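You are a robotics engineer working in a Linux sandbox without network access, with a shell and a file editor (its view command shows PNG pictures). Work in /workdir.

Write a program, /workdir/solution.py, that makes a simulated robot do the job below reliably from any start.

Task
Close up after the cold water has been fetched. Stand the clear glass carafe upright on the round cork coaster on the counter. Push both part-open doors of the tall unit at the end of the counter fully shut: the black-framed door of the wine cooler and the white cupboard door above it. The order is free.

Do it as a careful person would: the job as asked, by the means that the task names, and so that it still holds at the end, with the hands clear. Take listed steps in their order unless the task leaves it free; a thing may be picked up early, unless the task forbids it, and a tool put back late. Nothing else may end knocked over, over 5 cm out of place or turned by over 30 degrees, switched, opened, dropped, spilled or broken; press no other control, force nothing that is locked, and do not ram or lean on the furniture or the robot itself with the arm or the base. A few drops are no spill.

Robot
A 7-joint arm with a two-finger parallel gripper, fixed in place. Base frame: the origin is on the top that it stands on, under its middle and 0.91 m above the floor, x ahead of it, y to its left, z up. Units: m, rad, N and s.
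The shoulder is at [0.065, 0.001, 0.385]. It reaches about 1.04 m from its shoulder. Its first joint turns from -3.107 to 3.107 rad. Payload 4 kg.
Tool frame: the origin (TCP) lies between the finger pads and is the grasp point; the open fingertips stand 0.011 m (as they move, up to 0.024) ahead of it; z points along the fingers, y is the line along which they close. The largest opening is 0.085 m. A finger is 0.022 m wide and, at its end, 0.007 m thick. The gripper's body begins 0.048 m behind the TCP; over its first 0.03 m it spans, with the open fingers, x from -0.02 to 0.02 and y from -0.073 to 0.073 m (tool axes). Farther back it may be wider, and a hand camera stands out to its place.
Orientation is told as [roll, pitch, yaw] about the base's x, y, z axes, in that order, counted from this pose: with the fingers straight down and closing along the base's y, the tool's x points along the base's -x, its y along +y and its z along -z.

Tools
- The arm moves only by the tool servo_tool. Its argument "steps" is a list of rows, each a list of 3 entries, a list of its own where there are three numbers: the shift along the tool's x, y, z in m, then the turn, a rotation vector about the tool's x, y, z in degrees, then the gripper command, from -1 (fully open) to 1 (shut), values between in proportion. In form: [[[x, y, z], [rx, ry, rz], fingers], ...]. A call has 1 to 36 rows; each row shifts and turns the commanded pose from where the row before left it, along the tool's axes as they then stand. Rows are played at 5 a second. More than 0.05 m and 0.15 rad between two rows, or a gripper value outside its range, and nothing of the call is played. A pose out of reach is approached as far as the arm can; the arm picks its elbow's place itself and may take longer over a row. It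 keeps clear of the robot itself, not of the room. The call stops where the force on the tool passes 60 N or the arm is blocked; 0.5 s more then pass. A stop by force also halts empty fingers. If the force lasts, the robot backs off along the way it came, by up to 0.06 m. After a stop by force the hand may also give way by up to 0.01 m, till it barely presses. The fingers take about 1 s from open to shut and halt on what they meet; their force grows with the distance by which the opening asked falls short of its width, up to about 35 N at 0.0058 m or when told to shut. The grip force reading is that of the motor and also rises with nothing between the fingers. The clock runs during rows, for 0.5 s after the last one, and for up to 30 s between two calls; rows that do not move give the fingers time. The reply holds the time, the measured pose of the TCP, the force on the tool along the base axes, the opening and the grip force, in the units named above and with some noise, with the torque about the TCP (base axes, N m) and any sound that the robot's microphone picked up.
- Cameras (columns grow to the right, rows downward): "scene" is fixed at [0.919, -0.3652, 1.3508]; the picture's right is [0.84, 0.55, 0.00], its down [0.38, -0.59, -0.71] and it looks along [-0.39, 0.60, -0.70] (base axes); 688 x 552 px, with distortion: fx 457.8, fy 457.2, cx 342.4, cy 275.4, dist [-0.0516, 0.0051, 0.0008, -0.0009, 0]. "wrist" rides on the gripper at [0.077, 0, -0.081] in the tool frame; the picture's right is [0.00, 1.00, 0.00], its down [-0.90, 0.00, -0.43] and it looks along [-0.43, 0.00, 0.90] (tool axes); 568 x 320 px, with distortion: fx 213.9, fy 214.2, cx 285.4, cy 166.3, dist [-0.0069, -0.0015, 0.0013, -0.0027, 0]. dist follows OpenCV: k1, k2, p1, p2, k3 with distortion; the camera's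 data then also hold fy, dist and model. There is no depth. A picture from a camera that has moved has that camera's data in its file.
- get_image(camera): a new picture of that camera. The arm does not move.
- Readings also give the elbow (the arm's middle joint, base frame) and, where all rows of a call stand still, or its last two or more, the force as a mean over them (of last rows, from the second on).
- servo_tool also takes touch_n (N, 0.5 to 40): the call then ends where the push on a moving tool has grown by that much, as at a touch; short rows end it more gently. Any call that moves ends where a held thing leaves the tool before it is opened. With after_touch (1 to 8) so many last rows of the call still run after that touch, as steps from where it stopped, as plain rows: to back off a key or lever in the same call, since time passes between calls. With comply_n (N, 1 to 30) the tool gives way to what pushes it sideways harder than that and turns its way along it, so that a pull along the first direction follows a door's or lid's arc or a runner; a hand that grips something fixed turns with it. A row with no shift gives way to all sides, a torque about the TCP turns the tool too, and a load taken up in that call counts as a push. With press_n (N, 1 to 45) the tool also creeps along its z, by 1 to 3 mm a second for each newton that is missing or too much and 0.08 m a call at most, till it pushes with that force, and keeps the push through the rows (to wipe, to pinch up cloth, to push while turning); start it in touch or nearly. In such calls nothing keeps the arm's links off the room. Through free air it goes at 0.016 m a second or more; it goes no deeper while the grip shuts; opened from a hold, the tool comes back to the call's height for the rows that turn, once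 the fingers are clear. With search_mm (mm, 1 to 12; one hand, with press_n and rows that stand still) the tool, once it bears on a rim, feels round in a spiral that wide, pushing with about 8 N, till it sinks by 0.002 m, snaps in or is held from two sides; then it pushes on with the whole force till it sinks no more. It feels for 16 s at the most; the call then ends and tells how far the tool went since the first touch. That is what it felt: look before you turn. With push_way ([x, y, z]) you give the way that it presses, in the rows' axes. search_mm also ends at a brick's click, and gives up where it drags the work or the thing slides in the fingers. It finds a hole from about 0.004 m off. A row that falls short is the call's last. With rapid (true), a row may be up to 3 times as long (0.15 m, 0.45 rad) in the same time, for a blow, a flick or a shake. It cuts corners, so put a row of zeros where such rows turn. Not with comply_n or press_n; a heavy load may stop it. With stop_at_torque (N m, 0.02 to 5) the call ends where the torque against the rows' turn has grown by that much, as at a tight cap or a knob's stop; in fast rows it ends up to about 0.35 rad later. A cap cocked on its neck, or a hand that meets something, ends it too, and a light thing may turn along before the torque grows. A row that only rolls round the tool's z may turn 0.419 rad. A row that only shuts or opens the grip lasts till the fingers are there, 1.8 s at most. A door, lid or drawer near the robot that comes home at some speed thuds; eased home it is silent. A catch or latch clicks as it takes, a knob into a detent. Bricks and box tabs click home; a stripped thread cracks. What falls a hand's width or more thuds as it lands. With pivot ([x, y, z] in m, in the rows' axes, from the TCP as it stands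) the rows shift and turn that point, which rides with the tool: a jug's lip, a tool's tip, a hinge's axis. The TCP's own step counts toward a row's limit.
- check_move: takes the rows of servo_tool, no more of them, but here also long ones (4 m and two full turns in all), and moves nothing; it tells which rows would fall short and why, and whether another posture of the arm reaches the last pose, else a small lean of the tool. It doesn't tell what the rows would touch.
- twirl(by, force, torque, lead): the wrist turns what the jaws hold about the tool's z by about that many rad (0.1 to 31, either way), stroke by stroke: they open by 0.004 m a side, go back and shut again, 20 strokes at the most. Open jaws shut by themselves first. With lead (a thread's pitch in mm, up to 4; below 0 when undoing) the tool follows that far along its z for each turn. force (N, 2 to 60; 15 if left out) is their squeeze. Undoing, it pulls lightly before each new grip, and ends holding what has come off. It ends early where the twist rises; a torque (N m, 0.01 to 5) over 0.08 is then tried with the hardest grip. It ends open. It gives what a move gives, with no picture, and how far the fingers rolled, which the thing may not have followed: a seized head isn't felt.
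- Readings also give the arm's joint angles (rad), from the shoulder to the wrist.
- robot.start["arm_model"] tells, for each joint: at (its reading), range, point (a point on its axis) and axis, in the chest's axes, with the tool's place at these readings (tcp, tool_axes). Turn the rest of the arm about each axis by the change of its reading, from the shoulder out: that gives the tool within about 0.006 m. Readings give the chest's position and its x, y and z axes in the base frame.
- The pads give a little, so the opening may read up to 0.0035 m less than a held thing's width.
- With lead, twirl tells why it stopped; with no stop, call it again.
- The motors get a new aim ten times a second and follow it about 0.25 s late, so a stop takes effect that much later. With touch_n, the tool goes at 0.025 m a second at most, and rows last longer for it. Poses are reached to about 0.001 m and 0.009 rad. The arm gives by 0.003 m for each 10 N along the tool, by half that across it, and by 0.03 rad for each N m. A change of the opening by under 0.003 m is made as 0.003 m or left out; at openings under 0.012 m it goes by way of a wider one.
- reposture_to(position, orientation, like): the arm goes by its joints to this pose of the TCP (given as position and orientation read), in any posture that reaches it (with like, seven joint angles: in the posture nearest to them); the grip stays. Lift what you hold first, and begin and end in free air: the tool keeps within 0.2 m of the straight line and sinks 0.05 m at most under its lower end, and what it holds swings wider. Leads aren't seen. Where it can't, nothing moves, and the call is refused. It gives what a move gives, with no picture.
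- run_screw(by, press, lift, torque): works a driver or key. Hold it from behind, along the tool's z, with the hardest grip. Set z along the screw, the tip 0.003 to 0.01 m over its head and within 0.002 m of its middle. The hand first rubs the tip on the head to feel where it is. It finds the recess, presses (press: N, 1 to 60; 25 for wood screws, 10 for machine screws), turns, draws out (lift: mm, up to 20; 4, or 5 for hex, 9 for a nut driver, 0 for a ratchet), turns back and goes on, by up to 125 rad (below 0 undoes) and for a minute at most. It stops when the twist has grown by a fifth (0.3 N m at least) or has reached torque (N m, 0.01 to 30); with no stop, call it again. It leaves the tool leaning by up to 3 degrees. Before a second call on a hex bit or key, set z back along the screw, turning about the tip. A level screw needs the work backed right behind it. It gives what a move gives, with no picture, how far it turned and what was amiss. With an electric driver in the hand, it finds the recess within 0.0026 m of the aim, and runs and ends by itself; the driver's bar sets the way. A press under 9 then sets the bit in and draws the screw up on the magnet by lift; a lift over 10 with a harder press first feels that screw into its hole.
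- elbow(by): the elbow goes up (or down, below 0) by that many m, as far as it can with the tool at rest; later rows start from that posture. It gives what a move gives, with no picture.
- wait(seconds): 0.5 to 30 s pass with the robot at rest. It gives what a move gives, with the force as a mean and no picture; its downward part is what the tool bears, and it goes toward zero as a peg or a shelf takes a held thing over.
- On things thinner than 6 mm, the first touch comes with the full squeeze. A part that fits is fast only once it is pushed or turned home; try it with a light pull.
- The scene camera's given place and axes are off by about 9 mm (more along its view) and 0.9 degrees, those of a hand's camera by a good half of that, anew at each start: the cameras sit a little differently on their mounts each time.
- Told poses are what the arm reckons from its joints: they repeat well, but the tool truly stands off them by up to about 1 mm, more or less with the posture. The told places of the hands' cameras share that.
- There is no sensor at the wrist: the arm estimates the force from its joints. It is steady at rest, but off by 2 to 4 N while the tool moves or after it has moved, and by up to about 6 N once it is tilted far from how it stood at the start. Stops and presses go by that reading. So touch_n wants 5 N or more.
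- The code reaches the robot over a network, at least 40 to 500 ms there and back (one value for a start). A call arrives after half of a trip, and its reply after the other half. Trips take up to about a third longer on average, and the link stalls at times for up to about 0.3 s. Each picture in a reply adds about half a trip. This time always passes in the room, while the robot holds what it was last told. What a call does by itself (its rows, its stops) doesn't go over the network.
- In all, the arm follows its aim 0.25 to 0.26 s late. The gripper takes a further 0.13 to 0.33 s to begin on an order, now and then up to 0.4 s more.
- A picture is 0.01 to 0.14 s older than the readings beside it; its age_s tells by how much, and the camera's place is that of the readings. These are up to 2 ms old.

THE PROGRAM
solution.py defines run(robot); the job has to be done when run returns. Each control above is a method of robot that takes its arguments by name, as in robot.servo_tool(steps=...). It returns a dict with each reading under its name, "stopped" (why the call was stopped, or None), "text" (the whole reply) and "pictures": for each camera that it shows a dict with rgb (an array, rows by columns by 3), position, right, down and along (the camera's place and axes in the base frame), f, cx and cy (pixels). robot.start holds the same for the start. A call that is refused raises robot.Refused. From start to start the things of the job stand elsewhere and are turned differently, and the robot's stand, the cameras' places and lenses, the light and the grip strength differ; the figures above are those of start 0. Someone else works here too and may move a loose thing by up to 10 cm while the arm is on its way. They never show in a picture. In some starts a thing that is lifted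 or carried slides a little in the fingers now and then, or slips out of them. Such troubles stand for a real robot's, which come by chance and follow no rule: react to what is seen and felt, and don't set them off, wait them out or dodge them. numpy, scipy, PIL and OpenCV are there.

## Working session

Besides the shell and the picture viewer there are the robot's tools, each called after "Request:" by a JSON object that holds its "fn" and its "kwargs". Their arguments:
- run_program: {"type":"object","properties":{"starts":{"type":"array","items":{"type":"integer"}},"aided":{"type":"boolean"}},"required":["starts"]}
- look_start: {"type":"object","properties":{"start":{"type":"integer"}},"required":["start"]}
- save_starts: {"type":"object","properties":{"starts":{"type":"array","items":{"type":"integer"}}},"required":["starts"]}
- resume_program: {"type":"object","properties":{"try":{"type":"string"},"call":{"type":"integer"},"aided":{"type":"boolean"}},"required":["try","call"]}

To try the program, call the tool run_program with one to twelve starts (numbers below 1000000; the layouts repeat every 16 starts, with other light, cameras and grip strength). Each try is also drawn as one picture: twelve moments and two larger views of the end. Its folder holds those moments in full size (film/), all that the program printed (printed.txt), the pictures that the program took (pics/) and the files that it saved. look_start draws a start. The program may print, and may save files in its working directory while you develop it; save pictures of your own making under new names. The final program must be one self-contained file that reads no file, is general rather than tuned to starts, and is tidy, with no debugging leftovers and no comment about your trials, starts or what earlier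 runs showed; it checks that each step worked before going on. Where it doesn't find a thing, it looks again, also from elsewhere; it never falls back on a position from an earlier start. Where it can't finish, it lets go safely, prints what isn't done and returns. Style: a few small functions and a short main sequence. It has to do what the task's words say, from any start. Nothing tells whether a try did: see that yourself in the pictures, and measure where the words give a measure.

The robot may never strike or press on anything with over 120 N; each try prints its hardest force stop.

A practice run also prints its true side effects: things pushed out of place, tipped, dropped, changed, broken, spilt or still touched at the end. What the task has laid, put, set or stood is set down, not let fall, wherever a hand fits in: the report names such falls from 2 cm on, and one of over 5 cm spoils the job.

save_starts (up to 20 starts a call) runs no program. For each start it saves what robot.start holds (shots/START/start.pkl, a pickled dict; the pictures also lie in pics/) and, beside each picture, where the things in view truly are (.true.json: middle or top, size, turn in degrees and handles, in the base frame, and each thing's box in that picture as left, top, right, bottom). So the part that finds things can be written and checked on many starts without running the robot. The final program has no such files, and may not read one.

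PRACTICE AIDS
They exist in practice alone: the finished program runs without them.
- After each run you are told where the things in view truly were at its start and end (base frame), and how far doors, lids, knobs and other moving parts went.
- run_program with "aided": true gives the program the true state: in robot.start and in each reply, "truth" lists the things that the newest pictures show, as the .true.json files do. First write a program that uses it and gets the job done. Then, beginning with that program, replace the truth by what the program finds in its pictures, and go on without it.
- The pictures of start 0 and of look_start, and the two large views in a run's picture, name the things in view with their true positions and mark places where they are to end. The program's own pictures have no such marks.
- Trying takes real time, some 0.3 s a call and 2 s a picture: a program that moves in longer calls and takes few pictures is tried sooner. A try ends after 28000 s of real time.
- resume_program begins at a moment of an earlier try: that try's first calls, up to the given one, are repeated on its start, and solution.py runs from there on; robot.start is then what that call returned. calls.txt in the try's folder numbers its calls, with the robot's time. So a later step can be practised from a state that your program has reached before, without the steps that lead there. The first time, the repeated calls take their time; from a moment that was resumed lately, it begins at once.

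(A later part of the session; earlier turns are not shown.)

```bash
cd /workdir; ls; ls dev dev/parts; cat dev/parts/1_model.py
```

```text
dev
pics
runs
shots
solution.py
start0
dev:
a.py
b.py
c.py
cal.pkl
cal2.pkl
common.py
d.py
e.py
f.py
fake.py
g.py
h.py
i.py
j.py
k.py
kin.py
log.pkl
m_scene0.png
m_scene1.png
m_scene2.png
m_scene3.png
m_wrist.png
mont.py
o1
o2
parts
survey.py
t_plan.py
tr.py
z.png
z2.png

dev/parts:
1_model.py
3_plan.py
"""Push the wine cooler and cupboard doors shut and stand the carafe on the coaster.

All places are in the room frame: its origin is the corner where the counter's front
edge meets the tall unit, x points out into the room, y along the counter towards the
unit and z up. The constants are sizes of the furniture and of the robot. Where the
robot stands, how far the doors are open and where carafe and coaster are is measured.
"""
from collections import namedtuple

import cv2
import numpy as np
from scipy.ndimage import map_coordinates
from scipy.optimize import least_squares
from scipy.spatial import cKDTree
from scipy.spatial.transform import Rotation

Door = namedtuple("Door", "name hinge leaf handle push_heights")
DOORS = (
    Door("wine cooler door", (-0.011, 0.590, 0), ((-0.045, -0.585, -0.81), (0, 0, 0.652)),
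         ((0, -0.565, -0.05), (0.045, -0.545, 0.33)), (0.42, 0.61)),
    Door("cupboard door", (-0.020, 0.601, 0), ((-0.018, -0.595, 0.72), (0, 0, 1.33)),
         ((0, -0.556, 0.74), (0.04, -0.54, 0.92)), (0.75, 1.0)),
)
FURNITURE = (                                       # boxes as (low corner, high corner)
    ((-1, -3, -1), (0.015, 0, 0)),                  # counter with its handles
    ((-1, 0, -1), (-0.04, 0.63, 1.5)),              # tall unit
    ((-1, -3, -1), (-0.595, 1, 3)),                 # wall
    ((-1, -0.47, 0), (-0.356, -0.158, 1.4)),        # high crate shelf
    ((-1, -0.85, 0), (-0.356, -0.47, 0.95)),        # low crate shelves and jug
    ((-1, -3, 0), (-0.05, -0.6, 0.36)),             # kettle and appliances
)
WORKTOP = ((-0.6, -0.4, 0), (0, 0, 0.19))           # room that the carafe may take up
PLATE = ((-0.09, -0.13, 0), (0.121, 0.216, 0.101))  # the robot's stand, in its base frame
MAST_HEAD = ((-0.075, 0.13, 0.8), (0.035, 0.22, 0.895))
POSTS = (((-0.053, 0.174), 0.85, 0.03), ((0.06, 0), 0.39, 0.07))  # place, height, radius

CARAFE_RADIUS, RIM_RADIUS, RIM_HEIGHT = 0.043, 0.0263, 0.186
COASTER_RADIUS, COASTER_HEIGHT = 0.0445, 0.007
WIDE, AROUND_NECK, SHUT = 0.085, 0.07, 0.0          # finger openings
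CARRY_HEIGHT = 0.03
CAMERA_PLACE = np.array([0.077, 0, -0.081])         # wrist camera, in the tool frame
CAMERA_AXES = np.array([[0, 1, 0], [-0.9022, 0, -0.4313], [-0.4313, 0, 0.9022]]).T
FINGERS_DOWN = np.diag([-1.0, 1, -1])
OUT, ALONG, UP = np.eye(3)

rng = np.random.default_rng(0)
norm = np.linalg.norm


class Trouble(Exception):
    """A step did not work out."""


# ---------------------------------------------------------------- geometry

def turn(angle, axis=UP):
    """Rotation matrices about one axis, for any array of angles."""
    cross = np.cross(np.eye(3), axis)
    angle = np.asarray(angle, float)[..., None, None]
    return np.eye(3) + np.sin(angle) * cross + (1 - np.cos(angle)) * (cross @ cross)


def apply(axes, vectors):
    return np.einsum("...ij,...j->...i", axes, vectors)


def unit(vectors):
    return vectors / (norm(vectors, axis=-1, keepdims=True) + 1e-12)


def box_distance(points, boxes):
    """Distance from each point to the nearest of some boxes."""
    columns = np.ascontiguousarray(np.moveaxis(points, -1, 0))
    squares = [sum((c - np.clip(c, a, b)) ** 2 for c, a, b in zip(columns, *box)) for box in boxes]
    return np.sqrt(np.min(squares, axis=0))


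def hand_balls(opening):
    """Balls (x, y, z, radius) that cover the hand; the first two are the fingertips."""
    ahead = np.sqrt(0.0575 ** 2 - (opening / 2 - 0.0057) ** 2) - 0.044
    pairs = [(0, opening / 2 + 0.004, ahead, 0.012),
             (0.087, 0.005, -0.092, 0.016), (0.056, 0.032, -0.155, 0.017),
             (-0.044, 0.009, -0.09, 0.008), (-0.044, 0.009, -0.112, 0.008)]
    for x in (-0.008, 0.008):
        pairs += [(x, opening / 2 + 0.0255, ahead - 0.039, 0.006), (x, 0.062, ahead - 0.087, 0.007)]
    body = [(0, 0, z, 0.038) for z in np.linspace(-0.1, -0.28, 8)] + [(0, 0, -0.055, 0.022)]
    return np.array([(x, side * y, z, r) for x, y, z, r in pairs for side in (-1, 1)] + body)


class Kitchen:
    """What has been measured of the room: the robot's stand, the doors, the camera mounts."""

    def __init__(self):
        self.stand = np.zeros(3)                    # x, y and heading of the base frame
        self.mounts = {"wrist": np.zeros(6), "scene": np.zeros(6)}
        self.angles = {}
        self.pictures = []

    def base(self):
        return self.stand * (1, 1, 0), turn(self.stand[2])

    def distance(self, points, boxes=(), angles=None):
        """Distance from points to the furniture, the doors, the stand and further boxes."""
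        origin, axes = self.base()
        local = (points - origin) @ axes
        found = [box_distance(points, FURNITURE + boxes), box_distance(local, (PLATE, MAST_HEAD))]
        for place, height, radius in POSTS:
            found.append(box_distance(local, [((*place, 0), (*place, height))]) - radius)
        for door, angle in {**self.angles, **(angles or {})}.items():
            local = apply(turn(-angle), points - door.hinge)
            found.append(box_distance(local, (door.leaf, door.handle)))
        return np.min(found, axis=0)


class Arm:
    """Kinematics in the room frame; a posture is seven joint angles, in arrays of any shape."""

    def __init__(self, start, kitchen):
        model, chest = start["arm_model"], np.array(start["chest position"])
        self.kitchen = kitchen
        self.at = np.array(model["at"])
        self.low, self.high = (np.array(model["range"]) + (0.1, -0.1)).T
        self.points = model["point"] + chest
        self.axes = unit(np.array(model["axis"]))
        self.tcp = model["tcp"] + chest
        self.tool = Rotation.from_matrix(np.transpose(model["tool_axes"])).as_matrix()
        shoulder, elbow, wrist = self.points[[1, 3, 5]]
        balls = [(2, p, 0.058) for p in np.linspace(shoulder, elbow, 9)[4:]]
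        balls += [(2, elbow + side * self.axes[3], 0.058) for side in (-0.03, 0.03)]
        balls += zip([3] * 7, np.linspace(elbow, wrist, 9)[1:8], np.linspace(0.058, 0.042, 7))
        balls += [(4, wrist + side * self.axes[5], 0.04) for side in (-0.02, 0.02)]
        self.links, self.centres, self.radii = map(np.array, zip(*balls))

    def frames(self, postures):
        """How each link is turned and shifted from where the model has it."""
        shift, axes = self.kitchen.base()
        turns, shifts = [], []
        for i, (point, axis) in enumerate(zip(self.points, self.axes)):
            joint = axes @ point + shift
            axes = axes @ turn(postures[..., i] - self.at[i], axis)
            shift = joint - axes @ point
            turns.append(axes)
            shifts.append(shift)
        return np.stack(turns, -3), np.stack(shifts, -2)

    def pose(self, postures):
        return self.pose_and_jacobian(postures)[:2]

    def pose_and_jacobian(self, postures):
        turns, shifts = self.frames(postures)
        place = turns[..., 6, :, :] @ self.tcp + shifts[..., 6, :]
        axes = apply(turns, self.axes)
        levers = place[..., None, :] - apply(turns, self.points) - shifts
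        jacobian = np.concatenate([np.cross(axes, levers), axes], -1).swapaxes(-1, -2)
        return place, turns[..., 6, :, :] @ self.tool, jacobian

    @staticmethod
    def least_motion(jacobian, twist):
        square = jacobian @ jacobian.swapaxes(-1, -2) + 1e-6 * np.eye(6)
        return (jacobian.swapaxes(-1, -2) @ np.linalg.solve(square, twist[..., None]))[..., 0]

    def solve(self, postures, places, axes, rounds):
        """Move postures to tool poses as the robot does; also tells which of them arrive."""
        for _ in range(rounds):
            place, tool, jacobian = self.pose_and_jacobian(postures)
            spin = np.cross(tool, axes, axis=-2).sum(-1) / 2
            step = self.least_motion(jacobian, np.concatenate([places - place, spin], -1))
            size = norm(step, axis=-1)
            postures = postures + step / np.maximum(1, size / 0.6)[..., None]
        return postures, (size < 0.01) & (norm(tool - axes, axis=(-2, -1)) < 0.1)

    def postures_for(self, places, axes):
        """A random posture for each pose that has one, and the indices of those poses."""
        seeds = rng.uniform(self.low, self.high, (len(places), 7))
        postures, arrived = self.solve(seeds, places, axes, 25)
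        postures = (postures + np.pi) % (2 * np.pi) - np.pi
        chosen = np.flatnonzero(arrived & self.within_range(postures))
        return postures[chosen], chosen

    def trace(self, postures, places, axes):
        """The postures along tool paths (path, step, ...), and which paths can be followed."""
        steps, possible = [], np.ones(len(places), bool)
        for i in range(places.shape[1]):
            postures, arrived = self.solve(postures, places[:, i], axes[:, i], 3)
            possible &= arrived
            steps.append(postures)
        return np.stack(steps, 1), possible

    def within_range(self, postures, spare=0.0):
        return ((postures > self.low - spare) & (postures < self.high + spare)).all(-1)

    def clearance(self, postures, opening, boxes=(), angles=None):
        """Free room round the arm, negative for postures that cannot be used.

        With angles, those doors are being pushed and the fingertips do not count.
        """
        hand = hand_balls(opening)[2 if angles else 0:]
        turns, shifts = self.frames(postures)
        place, tool, jacobian = self.pose_and_jacobian(postures)
        limbs = apply(turns[..., self.links, :, :], self.centres) + shifts[..., self.links, :]
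        fingers = place[..., None, :] + hand[:, :3] @ tool.swapaxes(-1, -2)
        gaps = self.kitchen.distance(np.concatenate([limbs, fingers], -2), boxes, angles)
        room = (gaps - np.r_[self.radii, hand[:, 3]]).min(-1)
        own = (norm(fingers - limbs[..., :1, :], axis=-1) - hand[:, 3] - 0.09).min(-1)
        agile = np.linalg.det(jacobian @ jacobian.swapaxes(-1, -2)) > 0.015 ** 2
        return np.where(agile & self.within_range(postures, 0.03), np.minimum(room, own), -1.0)
```

```bash
cd /workdir; cat dev/parts/3_plan.py; cat dev/t_plan.py
```

```text
# ---------------------------------------------------------------- planning

def grow(arm, tree, aims, is_free, steps):
    """Extend a tree of paths towards aims, moving the joints as the robot's servo would."""
    ends = np.array([path[-1] for path in tree])
    parents = cKDTree(ends).query(aims)[1]
    paths = [list(tree[i]) for i in parents]
    live, postures = np.arange(len(aims)), ends[parents]
    for _ in range(steps):
        jacobian = arm.pose_and_jacobian(postures)[2]
        step = arm.least_motion(jacobian, apply(jacobian, aims[live] - postures))
        size = norm(step, axis=-1)
        postures = postures + step / np.maximum(1, size / 0.06)[:, None]
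        going = (size > 0.005) & is_free(postures)
        live, postures = live[going], postures[going]
        if not len(live):
            break
        for i, posture in zip(live, postures):
            paths[i].append(posture)
    tree += [path[:end] for path, i in zip(paths, parents) for end in range(len(path), len(tree[i]), -10)]
    return paths


def plan_route(arm, posture, goals, opening):
    """Postures that lead to one of the goals, clear of the room and above the worktop."""
    def room(postures):
        return arm.clearance(postures, opening, (WORKTOP,))

    ends = np.vstack([posture, goals])
    near_ends, room_at_ends = cKDTree(ends), room(ends)

    def is_free(postures, slack=0.0):
        away, end = near_ends.query(postures)
        wanted = room_at_ends[end] - 0.002 - 0.2 * abs(room_at_ends[end]) + 0.02 * np.maximum(away - 0.6, 0)
        return room(postures) > np.minimum(wanted, 0.03) * (1 - slack)

    ours, theirs = [[posture]], [[goal] for goal in goals]
    for round_ in range(60):
        if round_:
            for tree in (ours, theirs):
                aims = [tree[i][-1] for i in rng.integers(len(tree), size=60)] + rng.normal(0, 0.7, (60, 7))
                aims[:20] = rng.uniform(arm.low, arm.high, (20, 7))
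                grow(arm, tree, aims, is_free, 20)
            aims = np.array([ours[i][-1] for i in rng.integers(len(ours), size=40)])
            grow(arm, theirs, aims, is_free, 60)
        tails = [theirs[i] for i in rng.permutation(len(theirs))[:150]]
        heads = grow(arm, ours, np.array([tail[-1] for tail in tails]), is_free, 130)
        joined = [head + tail[::-1] for head, tail in zip(heads, tails) if norm(head[-1] - tail[-1]) < 0.2]
        for route in map(np.array, sorted(joined, key=len)[:12]):
            (traced,), (possible,) = arm.trace(posture[None], *arm.pose(route[None]))
            if possible and norm(traced[-1] - route[-1]) < 0.1 and is_free(traced, 0.25).all():
                return traced
    raise Trouble("no clear way for the arm")


def roomiest(postures, room, enough, least):
    """Those postures that have enough room, or else nearly the most."""
    if not len(room) or room.max() < least:
        raise Trouble("no room for the arm")
    return postures[room >= min(enough, 0.75 * room.max())]


def viewing_postures(arm, eye, target, count=1500):
    """Postures that put the wrist camera near eye, with target above the fingers in the picture."""
    eyes = eye + rng.uniform(-0.02, 0.02, (count, 3))
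    along = unit(target - eyes)
    right = unit(np.cross(along, rng.normal(size=(count, 3))))
    axes = np.stack([right, np.cross(along, right), along], -1) @ turn(-0.2, OUT) @ CAMERA_AXES.T
    postures, _ = arm.postures_for(eyes - axes @ CAMERA_PLACE, axes)
    return roomiest(postures, arm.clearance(postures, WIDE, (WORKTOP,)), 0.04, 0.02)


def fingertip_reach(axes, direction):
    """From the TCP to the corner of the shut fingertips that leads in a direction."""
    lead = np.tanh(5 * apply(axes.swapaxes(-1, -2), direction))
    return apply(axes, lead * (0.01, 0.007, 0) + (0, 0, 0.024))


def push_paths(door, angles, heights, first, swing):
    """Tool paths that keep the fingertips by a door's free edge while the hand swings round."""
    axes = turn(np.outer(swing, np.linspace(0, 1, len(angles)))) @ first[:, None]
    spots = door.hinge + turn(angles) @ (0, door.leaf[0][1] + 0.022, 0) + heights[:, None, None] * UP
    return spots - fingertip_reach(axes, turn(angles) @ -OUT), axes


def push_room(arm, door, angles, postures, places, axes):
    traced, possible = arm.trace(postures, places, axes)
    room = arm.clearance(traced, SHUT, (WORKTOP,), {door: angles[:, None]}).min(1)
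    return np.where(possible, room, -1.0)


def swing_to_face(first):
    """Random turns about the vertical that leave the fingers pointing at the shut door."""
    heading = np.arctan2(first[:, 1, 2], first[:, 0, 2]) % (2 * np.pi)
    return rng.uniform(2.5, 3.1, len(first)) - heading


def pushing_postures(arm, door, angles, count=4000):
    """Postures from which the fingertips can follow a door through those angles."""
    heading = np.pi / 2 + angles[0] + rng.uniform(-0.5, 1.2, count)
    first = turn(heading) @ turn(rng.uniform(0.6, 1.8, count), ALONG) @ turn(rng.uniform(-np.pi, np.pi, count))
    places, axes = push_paths(door, angles, rng.uniform(*door.push_heights, count), first, swing_to_face(first))
    postures, chosen = arm.postures_for(places[:, 0], first)
    room = push_room(arm, door, angles, postures, places[chosen], axes[chosen])
    return roomiest(postures, room, 0.015, 0.002)


def plan_push(arm, posture, door, angles, count=30):
    """The best tool path for pushing a door from the present posture."""
    place, tool = arm.pose(posture)
    first = np.tile(tool, (count, 1, 1))
    places, axes = push_paths(door, angles, np.full(count, place[2]), first, swing_to_face(first))
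    room = push_room(arm, door, angles, np.tile(posture, (count, 1)), places, axes)
    if room.max() < 0:
        raise Trouble("no room to push")
    best = np.argmax(np.minimum(room, 0.01) - 0.005 * axes[:, -1, 0, 2])
    return places[best], axes[best]


def grip_place(rim, axes):
    """Where the TCP goes so that the pads lie on the neck, above the carafe's shoulder."""
    return rim - (0.012 + 0.006 * axes[..., 2, 2, None]) * UP


def hover_offset(axes):
    """From the grip to a place where the hand is above the carafe and sees its rim."""
    lean = np.maximum(axes[..., 2, 0, None], 0)
    return (0.075 + 0.035 * lean) * UP + 0.1 * np.maximum(lean - 0.25, 0) * OUT


def hovering_postures(arm, rim, count=3000):
    """Postures above the carafe, the grips below them, and the room on the way between."""
    axes = turn(rng.uniform(-np.pi, np.pi, 20000)) @ turn(rng.uniform(-0.45, 1.57, 20000), ALONG) @ FINGERS_DOWN
    hand = np.vstack([hand_balls(AROUND_NECK), (0, 0, -0.31, 0.05)])
    balls = grip_place(rim, axes)[:, None] + hand[:, :3] @ axes.swapaxes(1, 2)
    axes = roomiest(axes, (arm.kitchen.distance(balls) - hand[:, 3]).min(1), 0.015, 0.002)
    axes = axes[rng.integers(len(axes), size=count)]
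    grips = grip_place(rim, axes)
    places = np.linspace(grips + hover_offset(axes), grips, 5, axis=1)
    postures, chosen = arm.postures_for(places[:, 0], axes)
    traced, possible = arm.trace(postures, places[chosen], np.repeat(axes[chosen, None], 5, 1))
    room = np.where(possible, arm.clearance(traced, AROUND_NECK).min(1), -1.0)
    best = np.argsort(-room)[:min(150, np.count_nonzero(room > 0.002))]
    return traced[best, 0], traced[best, -1], room[best]


def carry_paths(arm, grips, foot, goals):
    """Random tool paths that take the upright carafe from its foot to above the goals.

    Returns places, axes and the room on the way, setting down and leaving included.
    """
    count = len(grips)
    place, tool = arm.pose(grips)
    lifted = np.tile(foot * (1, 1, 0) + CARRY_HEIGHT * UP, (count, 1))
    above = goals * (1, 1, 0) + CARRY_HEIGHT * UP
    drawn = lifted + rng.uniform(0, 0.7, (count, 1)) * np.maximum(above - lifted, 0.03) * OUT
    midway = (drawn + above) / 2 + rng.normal(0, 0.03, (count, 3)) * (1, 1, 0)
    swing = rng.normal(0, 0.9, count)
    left = goals + hover_offset(tool)
    corners = [np.c_[spot, share * swing] for spot, share in
               ((lifted, 0), (drawn, 0), (midway, 0.5), (above, 1), (goals, 1), (left, 1))]
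    legs = [np.linspace(a, b, n + 1, axis=1)[:, 1:] for a, b, n in zip(corners, corners[1:], (8, 8, 8, 1, 3))]
    path = np.concatenate([corners[0][:, None]] + legs, 1)
    places, axes = path[..., :3] + (place - foot)[:, None], turn(path[..., 3]) @ tool[:, None]
    traced, possible = arm.trace(grips, places, axes)
    glass = arm.kitchen.distance(path[:, :-3, :3] + 0.07 * UP) - CARAFE_RADIUS
    cramped = np.minimum(glass[:, :1], 0.015) + 0 * glass
    cramped[:, 10:] = np.minimum(glass[:, -1:], 0.015)
    possible &= (glass > cramped - 0.001).all(1)
    room = np.where(possible[:, None], arm.clearance(traced, AROUND_NECK), -1.0)
    return places[:, :-4], axes[:, :-4], room


def free_spots(coaster, count):
    """Random places on the open part of the counter, beside the coaster."""
    spots = rng.uniform((-0.28, -0.16, 0), (-0.08, -0.08, 0), (2000, 3))
    away = norm(spots - coaster, axis=1)
    return rng.choice(spots[away >= min(0.11, away.max())], count)


def goal_choices(coaster, count):
    """Where to take the carafe: onto the coaster, or else to where it can be gripped anew."""
    return np.tile(coaster, (count, 1)), free_spots(coaster, count)


def gripping_postures(arm, foot, rim, coaster, count=1200):
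    """Postures above the carafe from which it can be gripped and carried."""
    hovers, grips, room = hovering_postures(arm, rim)
    if not len(room):
        raise Trouble("no room to grip the carafe")
    tries = np.arange(count) % len(room)
    for goals in goal_choices(coaster, count):
        carried = np.full(len(room), -1.0)
        np.maximum.at(carried, tries, carry_paths(arm, grips[tries], foot, goals)[2].min(1))
        carried = np.minimum(room, carried)
        if carried.max() > min(0.008, 0.7 * room.max()):
            break
    return roomiest(hovers, carried, 0.02, 0.002)


def plan_carry(arm, grip, foot, coaster, count=400):
    """The best tool path for the carafe from a grip, and the place where it will stand."""
    needed = min(0.005, 0.6 * arm.clearance(grip, AROUND_NECK))
    for goals in goal_choices(coaster, count):
        places, axes, room = carry_paths(arm, np.tile(grip, (count, 1)), foot, goals)
        effort = norm(np.diff(places, axis=1), axis=2).sum(1) + 0.1 * norm(axes[:, -1] - axes[:, 0], axis=(1, 2))
        room = np.minimum(room, 0.025)
        best = np.argmax(3 * room.min(1) + room.mean(1) - 0.01 * effort)
        if room[best].min() > needed:
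            return places[best], axes[best], goals[best]
    raise Trouble("no clear way for the carafe")
import sys,time
from common import load,room as room_
exec(open('parts/1_model.py').read()+open('parts/3_plan.py').read())
O=np.array([.15,.457,0])
def setup(s):
    d,T=load(s);R,t,a=room_(T);k=Kitchen();k.stand=np.r_[(R.T@-t-O)[:2],-a];k.angles={DOORS[0]:np.radians(35),DOORS[1]:np.radians(25)}
    f=lambda n:(R.T@(T[n]['centre']-t)-O)*(1,1,0)
    return d,k,Arm(d,k),f('soda carafe'),f('cork coaster')+.007*UP
if __name__=='__main__':
  for s in map(int,sys.argv[1:]):
    d,k,arm,foot,co=setup(s);q=np.array(d['joint angles']);out=[]
    def go(name,f,w):
        global q
        t=time.time();G=f();t1=time.time();r=plan_route(arm,q,G,w);q=r[-1];out.append('%s g%d n%d c%.3f %.0f+%.0fs'%(name,len(G),len(r),arm.clearance(r,w).min(),t1-t,time.time()-t1))
    try:
        go('v1',lambda:viewing_postures(arm,np.array([.08,-.12,.5]),np.array([-.22,-.11,0])),WIDE)
        go('v2',lambda:viewing_postures(arm,np.array([-.12,-.11,.43]),np.array([-.28,-.1,0])),WIDE)
        for door in DOORS:
            A=np.linspace(k.angles[door]+.1,0,20)
            go(door.name[:4],lambda:pushing_postures(arm,door,A),SHUT)
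            P,X=plan_push(arm,q,door,A);out.append('room %.3f z %.2f'%(push_room(arm,door,A,q[None],P[None],X[None])[0],P[0,2]));q=arm.trace(q[None],P[None],X[None])[0][0,-4];k.angles[door]=0
        go('hover',lambda:gripping_postures(arm,foot,foot+RIM_HEIGHT*UP,co),AROUND_NECK)
        p,X=arm.pose(q);g=arm.solve(q,grip_place(foot+RIM_HEIGHT*UP,X),X,5)[0]
        P,Xs,goal=plan_carry(arm,g,foot,co);out.append('pitch %.0f grip %.3f carry %.3f direct %s'%(np.degrees(np.arcsin(X[2,0])),arm.clearance(g,AROUND_NECK),arm.clearance(arm.trace(g[None],P[None],Xs[None])[0],AROUND_NECK).min(),goal[2]>0))
    except Trouble as e: out.append('TROUBLE '+str(e))
    print(s,' | '.join(out),flush=True)
```

```bash
cd /workdir; cat dev/common.py dev/h.py dev/g.py dev/b.py; cat solution.py | head -150
```

```text
import pickle,json,numpy as np,cv2
def load(s):
    d=pickle.load(open(f'/workdir/shots/{s}/start.pkl','rb'))
    T={}
    for c in ['scene','wrist']:
        for t in json.load(open(f'/workdir/shots/{s}/pics/000_{c}.true.json'))['things']: T[t['name']]=t
    return d,T
def Rz(a):
    c,s=np.cos(a),np.sin(a); return np.array([[c,-s,0],[s,c,0],[0,0,1.]])
def room(T):
    """room->base: R,t ; room frame = base frame of layout 5"""
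    h=T['high cupboard door']; p=np.array(h['pivot']); hd=np.array(h['handles'][0])
    a=np.arctan2(*(hd-p)[1::-1])-np.radians(h['now']-25)-np.arctan2(0.575-1.058,0.391-0.13)
    a=np.radians(round(np.degrees(a)/5)*5)
    R=Rz(a); t=p-R@np.array([0.13,1.058,0.72])
    return R,t,a
def project(p,P):
    P=np.asarray(P,float)-p['position']
    z=P@p['along']; x=P@p['right']/z; y=P@p['down']/z
    k1,k2,p1,p2,k3=p['dist']; r=x*x+y*y
    g=1+k1*r+k2*r*r+k3*r**3
    return np.stack([p['cx']+p['f']*(x*g+2*p1*x*y+p2*(r+2*x*x)),p['cy']+p['fy']*(y*g+p1*(r+2*y*y)+2*p2*x*y)],-1),z
def ray(p,uv):
    K=np.array([[p['f'],0,p['cx']],[0,p['fy'],p['cy']],[0,0,1]])
    n=cv2.undistortPoints(np.array(uv,float).reshape(-1,1,2),K,np.array(p['dist'],float)).reshape(-1,2)
    return n[:,:1]*p['right']+n[:,1:]*p['down']+p['along']
def gam(im,g=0.55): return (255*(im/255.)**g).astype(np.uint8)
from g import *
D=pickle.load(open('cal.pkl','rb')); D.pop(12)
G0=dict(side=.458,front=.153,thick=.03,cx=-.203,cy=.30,wall=-.445,px0=-.10,px1=.12,py1=.22,pz=.1,pzb=.08,rim=.026,rimz=.186,cr=.045,ufront=.1)
def line(a,b,inside,n=None):
    a,b=np.array(a,float),np.array(b,float);P=np.linspace(a,b,n or 20);return P,np.tile(inside,(len(P),1)),np.tile((b-a)/np.linalg.norm(b-a),(len(P),1))
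def ring(c,r,z,n=30):
    a=np.arange(n)*2*np.pi/n;u=np.c_[np.cos(a),np.sin(a),0*a];return np.r_[c[:2],z]+r*u,u,np.cross([0,0,1],u)
def model(g,R,t,T,eye):
    e=R.T@(eye-t);L={}
    L['side']=line([-.43,g['side'],0],[.08,g['side'],0],[0,-1,0],30)
    z=-g['thick'] if e[0]>.153 else 0
    L['front']=line([g['front'],.15,z],[g['front'],.44,z],[-1,0,0])
    L['cx']=line([g['cx'],.1,0],[g['cx'],.29,0],[1,0,0])
    if e[1]>.32:L['cy']=line([-.43,g['cy'],0],[-.21,g['cy'],0],[0,1,0])
    L['wall']=line([g['wall'],.32,0],[g['wall'],.44,0],[1,0,0],8)
    L={k:(P@R.T+t,N@R.T,U@R.T) for k,(P,N,U) in L.items()}
    z=g['pzb'] if eye[1]>.22 else g['pz']; L['py1']=line([-.08,g['py1'],z],[.11,g['py1'],z],[0,1,0])
    z=g['pzb'] if eye[0]>.12 else g['pz']; L['px1']=line([g['px1'],-.11,z],[g['px1'],.21,z],[1,0,0])
    z=g['pzb'] if eye[0]<-.1 else g['pz']; L['px0']=line([g['px0'],-.11,z],[g['px0'],.21,z],[-1,0,0])
    L['rim']=ring(T['soda carafe']['centre'],g['rim'],g['rimz'])
    L['co']=ring(T['cork coaster']['centre'],g['cr'],.007)
    return L
def measure(p,name,P,N,U,W):
    uv,z=project(p,P); tn=project(p,P+1e-4*U)[0]-uv; n=np.c_[tn[:,1],-tn[:,0]];n/=np.linalg.norm(n,axis=1)[:,None]; n*=np.sign(((project(p,P+1e-4*N)[0]-uv)*n).sum(1))[:,None]
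    im=p['rgb'].astype('f'); ch=im[...,0]-im[...,2]
    if name=='rim': ch=im[...,:2].mean(2)
    if name=='co': ch=-im[...,2]-im[...,1]*.5
    ch=cv2.GaussianBlur(ch,(0,0),.8); s=np.arange(-W,W+.01,.1)
    f=lambda o:map_coordinates(ch,(uv[:,None]+(s+o)[:,None]*n[:,None]).transpose(2,0,1)[::-1],order=3)
    d=f(1)-f(-1) if name!='rim' else f(2)+f(-2)-2*f(0)
    k=d.argmax(1); ok=(d.max(1)>8)&(k>0)&(k<len(s)-1)&(z>.5*np.linalg.norm(P-p['position'],axis=1))&(uv[:,0]>8)&(uv[:,0]<560)&(uv[:,1]>8)&((uv[:,1]<190)|((abs(uv[:,0]-285)<55)&(uv[:,1]<290)))
    return ok,(uv+s[k,None]*n)[ok],n[ok]
keys=list(G0);S=list(D); x=np.r_[list(G0.values()),np.zeros(6*len(S))];x0=x.copy()
for s in S: D[s][2][2].update(load(s)[1])
for W in (8,5,3,2):
    obs=[];g=dict(zip(keys,x))
    for i,s in enumerate(S):
        for p in D[s][0][:7]:
            q=fix(p,x[len(keys)+6*i:]); obs.append((i,s,p,{k:measure(q,k,*v,W) for k,v in model(g,*D[s][2],p['position']).items()}))
    def res(x,rep=None):
        g=dict(zip(keys,x));o=[]
        for i,s,p,M in obs:
            q=fix(p,x[len(keys)+6*i:]);L=model(g,*D[s][2],p['position'])
            for k,(ok,uv,n) in M.items():
                o.append(((project(q,L[k][0][ok])[0]-uv)*n).sum(1))
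                if rep is not None: rep.setdefault(k,[]).extend(o[-1])
        return np.r_[np.concatenate(o),(x-x0)*20]
    x=least_squares(res,x,loss='cauchy',f_scale=W/6,x_scale=.01,max_nfev=15).x
print({k:round(float(v),4) for k,v in zip(keys,x)}); print((x[len(keys):].reshape(-1,6)*1000).round(1))
rep={};res(x,rep);print({k:(len(v),round(float(np.median(np.abs(v))),2)) for k,v in rep.items()})
pickle.dump({s:([fix(p,x[len(keys)+6*i:]) for p in D[s][0]],x[len(keys)+6*i:][:6],D[s][2]) for i,s in enumerate(S)},open('cal2.pkl','wb'))
from common import *; from kin import *
from b import toroom
from scipy.optimize import least_squares
from scipy.ndimage import map_coordinates
import itertools
def fix(p,x):
    q=dict(p); C=np.c_[p['right'],p['down'],p['along']]; q['position']=p['position']+C@x[:3]
    q['right'],q['down'],q['along']=(C@Rot.from_rotvec(x[3:6]).as_matrix()).T; return q
def sift_cal(P):
    sift=cv2.SIFT_create(contrastThreshold=.015); m=np.full((320,568),255,np.uint8); m[190:]=0; m[190:270,225:345]=255
    F=[sift.detectAndCompute(gam(cv2.cvtColor(p['rgb'],cv2.COLOR_RGB2GRAY),.7),m) for p in P]; M=[]
    for i,j in itertools.combinations(range(len(P)),2):
        g=[a for a,b in cv2.BFMatcher().knnMatch(F[i][1],F[j][1],k=2) if a.distance<.8*b.distance]
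        if g: M.append((i,j,np.array([F[i][0][a.queryIdx].pt for a in g])-.25,np.array([F[j][0][a.trainIdx].pt for a in g])-.25))
    def res(x):
        Q=[fix(p,x) for p in P];o=[]
        for i,j,u,v in M:
            a=ray(Q[i],u);b=ray(Q[j],v);t=Q[j]['position']-Q[i]['position']
            o.append(214*(np.cross(a,b)@t)/np.sqrt((np.cross(t,a)**2+np.cross(t,b)**2).sum(1)))
        return np.r_[np.concatenate(o),x/[.004,.004,.004,.01,.01,.01]*.3]
    x=np.zeros(6)
    for f in(3,1,.5): r=least_squares(res,x,loss='cauchy',f_scale=f,x_scale=.01);x=r.x
    return x,(np.abs(r.fun)<1).sum(),np.sqrt(np.diag(np.linalg.inv(r.jac.T@r.jac)))*.4
if __name__=='__main__':
    out={}
    for s in (2,5,6,7,12):
        st,log=pickle.load(open(f'../runs/003_start{s}/log.pkl','rb'))
        P=[st['pictures']['wrist']]+[r['pictures']['wrist'] for r in log if 'wrist' in r['pictures']]
        x,n,sd=sift_cal(P); print(s,(x*1000).round(1),n,(sd*1000).round(1))
        x2,n,sd=sift_cal(P[1:4]); print('  ',(x2*1000).round(1),n,(sd*1000).round(1))
        out[s]=(P,x,room_truth(st['truth']))
    pickle.dump(out,open('cal.pkl','wb'))
from common import *
def toroom(p,R,t):
    q=dict(p); q['position']=R.T@(p['position']-t)
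    for k in('right','down','along'): q[k]=R.T@p[k]
    return q
def ortho(p,z=0,x0=-.5,x1=.25,y0=0,y1=.55,res=.001):
    X,Y=np.meshgrid(np.arange(x0,x1,res),np.arange(y0,y1,res),indexing='ij')
    uv,d=project(p,np.stack([X,Y,X*0+z],-1))
    im=cv2.remap(p['rgb'],uv[...,0].astype('f'),uv[...,1].astype('f'),cv2.INTER_LINEAR)
    im=np.ascontiguousarray(gam(im[:,:,::-1],.7))
    for x in np.arange(-.5,x1,.1):
        for y in np.arange(0,y1,.1): cv2.drawMarker(im,(round((y-y0)/res),round((x-x0)/res)),(0,255,0),0,8)
    return im
if __name__=='__main__':
    ims=[]
    for s in (1,4,6,10,14,8):
        d,T=load(s); R,t,a=room(T)
        ims.append(ortho(toroom(d['pictures']['wrist'],R,t)))
    cv2.imwrite('z.png',np.vstack([np.hstack(ims[:3]),np.hstack(ims[3:])]))
import numpy as np, pickle, cv2
from scipy.spatial.transform import Rotation as Rot
DOWN=np.diag([-1.,1,-1])
def rpy(R): return Rot.from_matrix(R@DOWN).as_euler('xyz').tolist()
def mat(o): return Rot.from_euler('xyz',o).as_matrix()@DOWN
def spin(a): return Rot.from_rotvec([0,0,a]).as_matrix()
class Arm:
    def __init__(s,start):
        m=start['arm_model']; c=np.array(start['chest position'])
        s.at=np.array(m['at']); s.lim=np.array(m['range']); s.pt=np.array(m['point'])+c; s.ax=np.array(m['axis']); s.ax/=np.linalg.norm(s.ax,axis=1)[:,None]
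        s.tcp=np.array(m['tcp'])+c; s.R=Rot.from_matrix(np.array(m['tool_axes']).T).as_matrix()
        B=[];P=s.pt
        for k in np.linspace(.25,1,7): B.append((2,*(P[1]+k*(P[3]-P[1])),.055))
        for k in np.linspace(.15,1,8): B.append((3,*(P[3]+k*(P[5]-P[3])),.055 if k<.35 else .042))
        for k in (-1,1): B.append((2,*(P[3]+k*.03*s.ax[3]),.052)); B.append((4,*(P[5]+k*.022*s.ax[5]),.04))
        T=[(0,0,z,.038) for z in np.linspace(-.1,-.28,9)]+[(x,y*k,z,r) for k in(-1,1) for x,y,z,r in[(0,.047,0,.012),(.008,.067,-.037,.007),(-.008,.067,-.037,.007),(.008,.062,-.085,.007),(-.008,.062,-.085,.007),(.087,.005,-.092,.016),(.056,.032,-.155,.017),(-.044,.009,-.09,.008),(-.044,.009,-.112,.008)]]
        for t in T: B.append((6,*(s.tcp+s.R@t[:3]),t[3]))
        B=np.array(B); s.link=B[:,0].astype(int); s.c=B[:,1:4]; s.r=B[:,4]
    def frames(s,Q):
        Q=np.atleast_2d(Q); R=np.tile(np.eye(3),(len(Q),1,1)); t=np.zeros((len(Q),3)); Rs=[];ts=[]
        for i in range(7):
            p=R@s.pt[i]+t
            R=R@Rot.from_rotvec(np.outer(Q[:,i]-s.at[i],s.ax[i])).as_matrix(); t=p-R@s.pt[i]; Rs.append(R);ts.append(t)
        return np.stack(Rs,1),np.stack(ts,1)
    def balls(s,Q):
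        R,t=s.frames(Q); return np.einsum('nbij,bj->nbi',R[:,s.link],s.c)+t[:,s.link]
    def fk(s,q):
        R,t=s.frames(q);R=R[0];t=t[0]
        return R[6]@s.tcp+t[6],R[6]@s.R,np.einsum('bij,bj->bi',R,s.pt)+t,np.einsum('bij,bj->bi',R,s.ax)
    def iks(s,p,Rt,Q,it=60):
        Q=np.array(np.atleast_2d(Q),float)
        for _ in range(it):
            R,t=s.frames(Q); p0=R[:,6]@s.tcp+t[:,6]
            e=np.c_[p-p0,Rot.from_matrix(Rt@(R[:,6]@s.R).transpose(0,2,1)).as_rotvec()]
            if np.abs(e).max()<1e-5:break
            A=np.einsum('nbij,bj->nbi',R,s.ax);P=np.einsum('nbij,bj->nbi',R,s.pt)+t
            Jt=np.concatenate([np.cross(A,p0[:,None]-P),A],2)
            d=(Jt@np.linalg.solve(Jt.transpose(0,2,1)@Jt+1e-4*np.eye(6),e[...,None]))[...,0]
            Q=np.clip(Q+d/np.maximum(1,np.abs(d).max(1,keepdims=True)/.4),s.lim[:,0]+.03,s.lim[:,1]-.03)
        return Q,np.abs(e).max(1)
    def ik(s,p,R,q):
        Q,e=s.iks(p,R,q);return Q[0],e[0]
def box(R,t,lo,hi):
    lo=np.array(lo);hi=np.array(hi);return R,t+R@(lo+hi)/2,(hi-lo)/2
def boxes(R,t,a1=25,a2=35):
    I=np.eye(3);o=np.zeros(3)
    return [box(R,t,[-1,-2,-1],[.153,.458,0]),box(R,t,[-1,.458,-1],[.1,1.08,1.5]),box(R,t,[-1,-2,-1],[-.445,2,2]),
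      box(R,t,[-1,0,0],[-.203,.3,1.16]),box(R,t,[-1,-.35,0],[-.203,0,.95]),box(R,t,[-1,-2,0],[.1,-.15,.35]),
      box(R@spin(np.radians(a1)),t+R@[.13,1.058,0],[-.018,-.595,.715],[0,0,1.35]),box(R@spin(np.radians(a1)),t+R@[.13,1.058,0],[0,-.556,.74],[.04,-.54,.92]),
      box(R@spin(np.radians(a2)),t+R@[.139,1.047,0],[-.04,-.59,-.81],[0,0,.655]),box(R@spin(np.radians(a2)),t+R@[.139,1.047,0],[0,-.565,-.05],[.045,-.545,.33]),
      box(I,o,[-.12,-.13,0],[.125,.235,.1]),box(I,o,[-.085,.145,0],[-.015,.215,.85]),box(I,o,[-.08,.12,.79],[.045,.24,.91])]
def dist(B,P):
    out=[]
    for R,c,h in B:
        d=np.abs((P-c)@R)-h; out.append(np.linalg.norm(np.maximum(d,0),axis=-1)+np.minimum(d.max(-1),0))
    return np.min(out,0)
def clear(arm,B,Q):
    P=arm.balls(Q); d=(dist(B,P)-arm.r).min(1)
    h=arm.link>=4
    col=np.linalg.norm(P[:,h]-np.clip(P[:,h],[.06,0,0],[.06,0,.4]),axis=-1)-arm.r[h]-.07
    u=arm.link==2
    s=np.linalg.norm(P[:,h,None]-P[:,None,u],axis=-1)-arm.r[h][:,None]-arm.r[u]
    return np.minimum(np.minimum(d,col.min(1)),s.min((1,2)))
def seg(a,b,st=.03): return np.linspace(a,b,int(np.abs(np.subtract(a,b)).max()/st)+2)
def rrt(arm,B,a,goals,m=.03,rng=np.random.default_rng(0)):
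    from scipy.spatial import cKDTree
    m=min(m,clear(arm,B,np.vstack([a,goals])).min()-.005)
    ok=lambda a,b:clear(arm,B,seg(a,b)).min()>m
    for b in goals:
        if ok(a,b): return [np.array(b)]
    def grow(tree,aims):
        ends=np.array([p[-1] for p in tree]); d,i=cKDTree(ends).query(aims)
        f=np.minimum(1,np.arange(1,21)*.05/(d[:,None]+1e-9))
        Q=ends[i,None]+f[...,None]*(aims-ends[i])[:,None]
        n=np.cumprod(clear(arm,B,Q.reshape(-1,7)).reshape(f.shape)>m,1).sum(1)
        new=[(j,tree[i[j]]+[Q[j,n[j]-1]],f[j,n[j]-1]==1) for j in np.flatnonzero(n)]
        tree+=[p for _,p,_ in new]; return new
    T=[[[np.array(a)]],[[b] for b in goals]]
    for i in range(600):
        A,C=T[i%2],T[1-i%2]
        aims=np.array([A[k][-1] for k in rng.integers(len(A),size=24)])+rng.normal(0,.5,(24,7))
        aims[:8]=rng.uniform(*arm.lim.T,(8,7)); aims[8:16]=np.array([C[k][-1] for k in rng.integers(len(C),size=8)])+rng.normal(0,.7,(8,7))
        new=grow(A,np.clip(aims,arm.lim[:,0]+.1,arm.lim[:,1]-.1))
        if not new: continue
        for j,k,done in grow(C,np.array([p[-1] for _,p,_ in new])):
          if done:
            p=new[j][1]+k[::-1]; p=p[::-1] if i%2 else p
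            for _ in range(4):
                p=[x for u,v in zip(p,p[1:]) for x in seg(u,v,.2)[:-1]]+[p[-1]]
                o=[p[0]];j=0
                while j<len(p)-1:
                    j=next((k for k in range(len(p)-1,j,-1) if ok(p[j],p[k])),j+1);o.append(p[j])
                p=o[::-1]
            print('rrt',i,len(p))
            return p[1:]
def room_truth(truth):
    T={t['name']:t for t in truth}
    h=T['high cupboard door']; p=np.array(h['pivot']); hd=np.array(h['handles'][0])
    a=np.arctan2(*(hd-p)[1::-1])-np.radians(h['now']-25)-np.arctan2(0.575-1.058,0.391-0.13)
    a=np.radians(round(np.degrees(a)/5)*5)
    R=spin(a); return R,p-R@np.array([0.13,1.058,0.72]),T

def look_poses(arm,B,eye,at,rolls,rng,n=30):
    CAM=np.array([[0,1,0],[-.9022,0,-.4313],[-.4313,0,.9022]]).T
    z=(at-eye)/np.linalg.norm(at-eye); x=np.cross(z,B[0][0][:,1]); x/=np.linalg.norm(x)
    C=np.c_[x,np.cross(z,x),z]
    Rs=np.repeat([C@spin(a)@CAM.T for a in rolls],n,0); ps=eye-Rs@[.077,0,-.081]
    Q,e=arm.iks(ps,Rs,rng.uniform(*arm.lim.T,(len(Rs),7))*.9)
    Q=Q[(e<1e-3)&((Q>arm.lim[:,0]+.1)&(Q<arm.lim[:,1]-.1)).all(1)]
    return Q,(clear(arm,B,Q) if len(Q) else np.zeros(0))
VIEWS=[((.2,.33,.5),(-.08,.33,0),(-90,)),((.02,.33,.48),(-.12,.33,0),(90,)),((.02,.33,.48),(-.12,.33,0),(0,180)),((-.05,.37,.4),(-.2,.37,0),range(0,360,30)),((.08,.31,.33),(.04,.3,0),range(0,360,30)),
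 ((.3,.38,.3),(-.2,.38,.15),range(0,360,30)),((.45,.3,.65),(.25,.7,.65),range(0,360,30)),((.2,.3,.7),(.3,.7,.65),range(0,360,30))]
def run(robot):
    arm=Arm(robot.start); log=[]; rng=np.random.default_rng(0)
    R,t,T=room_truth(robot.start['truth']); B=boxes(R,t); B.append(box(R,t,[-.45,.15,0],[.1,.458,.19]))
    st={'q':robot.start['joint angles']}
    def go(goal):
        for q in rrt(arm,B,st['q'],goal,.03):
          for q in seg(st['q'],q,1.0)[1:]:
            p,R,_,_=arm.fk(q)
            try: r=robot.reposture_to(position=p.tolist(),orientation=rpy(R),like=list(map(float,q)))
            except robot.Refused as e: print('refused',q,e); return
            st['q']=r['joint angles'];st['r']=r
            print('asked',np.round(q,2),'off',np.round(r['joint angles']-q,2),r['clock'],'dball',np.abs(arm.balls(q)-arm.balls(st['q'])).max().round(3),r['stopped'],r['contact_force'])
        return r
    def pic(c):
        r=robot.get_image(camera=c); log.append({**st['r'],**r}); return r
    V=[(R@e+t,R@a+t,ro) for e,a,ro in VIEWS]
    V+=[(R@[.3,.35,.8]+t,np.array([-.05,.18,.7]),range(0,360,30))]
    for e,a,ro in V:
        Q,c=look_poses(arm,B,e,a,np.radians(ro),rng,360//len(ro))
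        if not len(Q) or c.max()<.02: print('no view',e); continue
        Q=Q[c>min(.045,c.max()-.005)]; Q=Q[np.argsort(np.linalg.norm(Q-st['q'],axis=1))]; print('view',c.max(),len(Q))
        if go(Q): pic('wrist')
    pic('scene')
    pickle.dump((robot.start,log),open('log.pkl','wb'))
```

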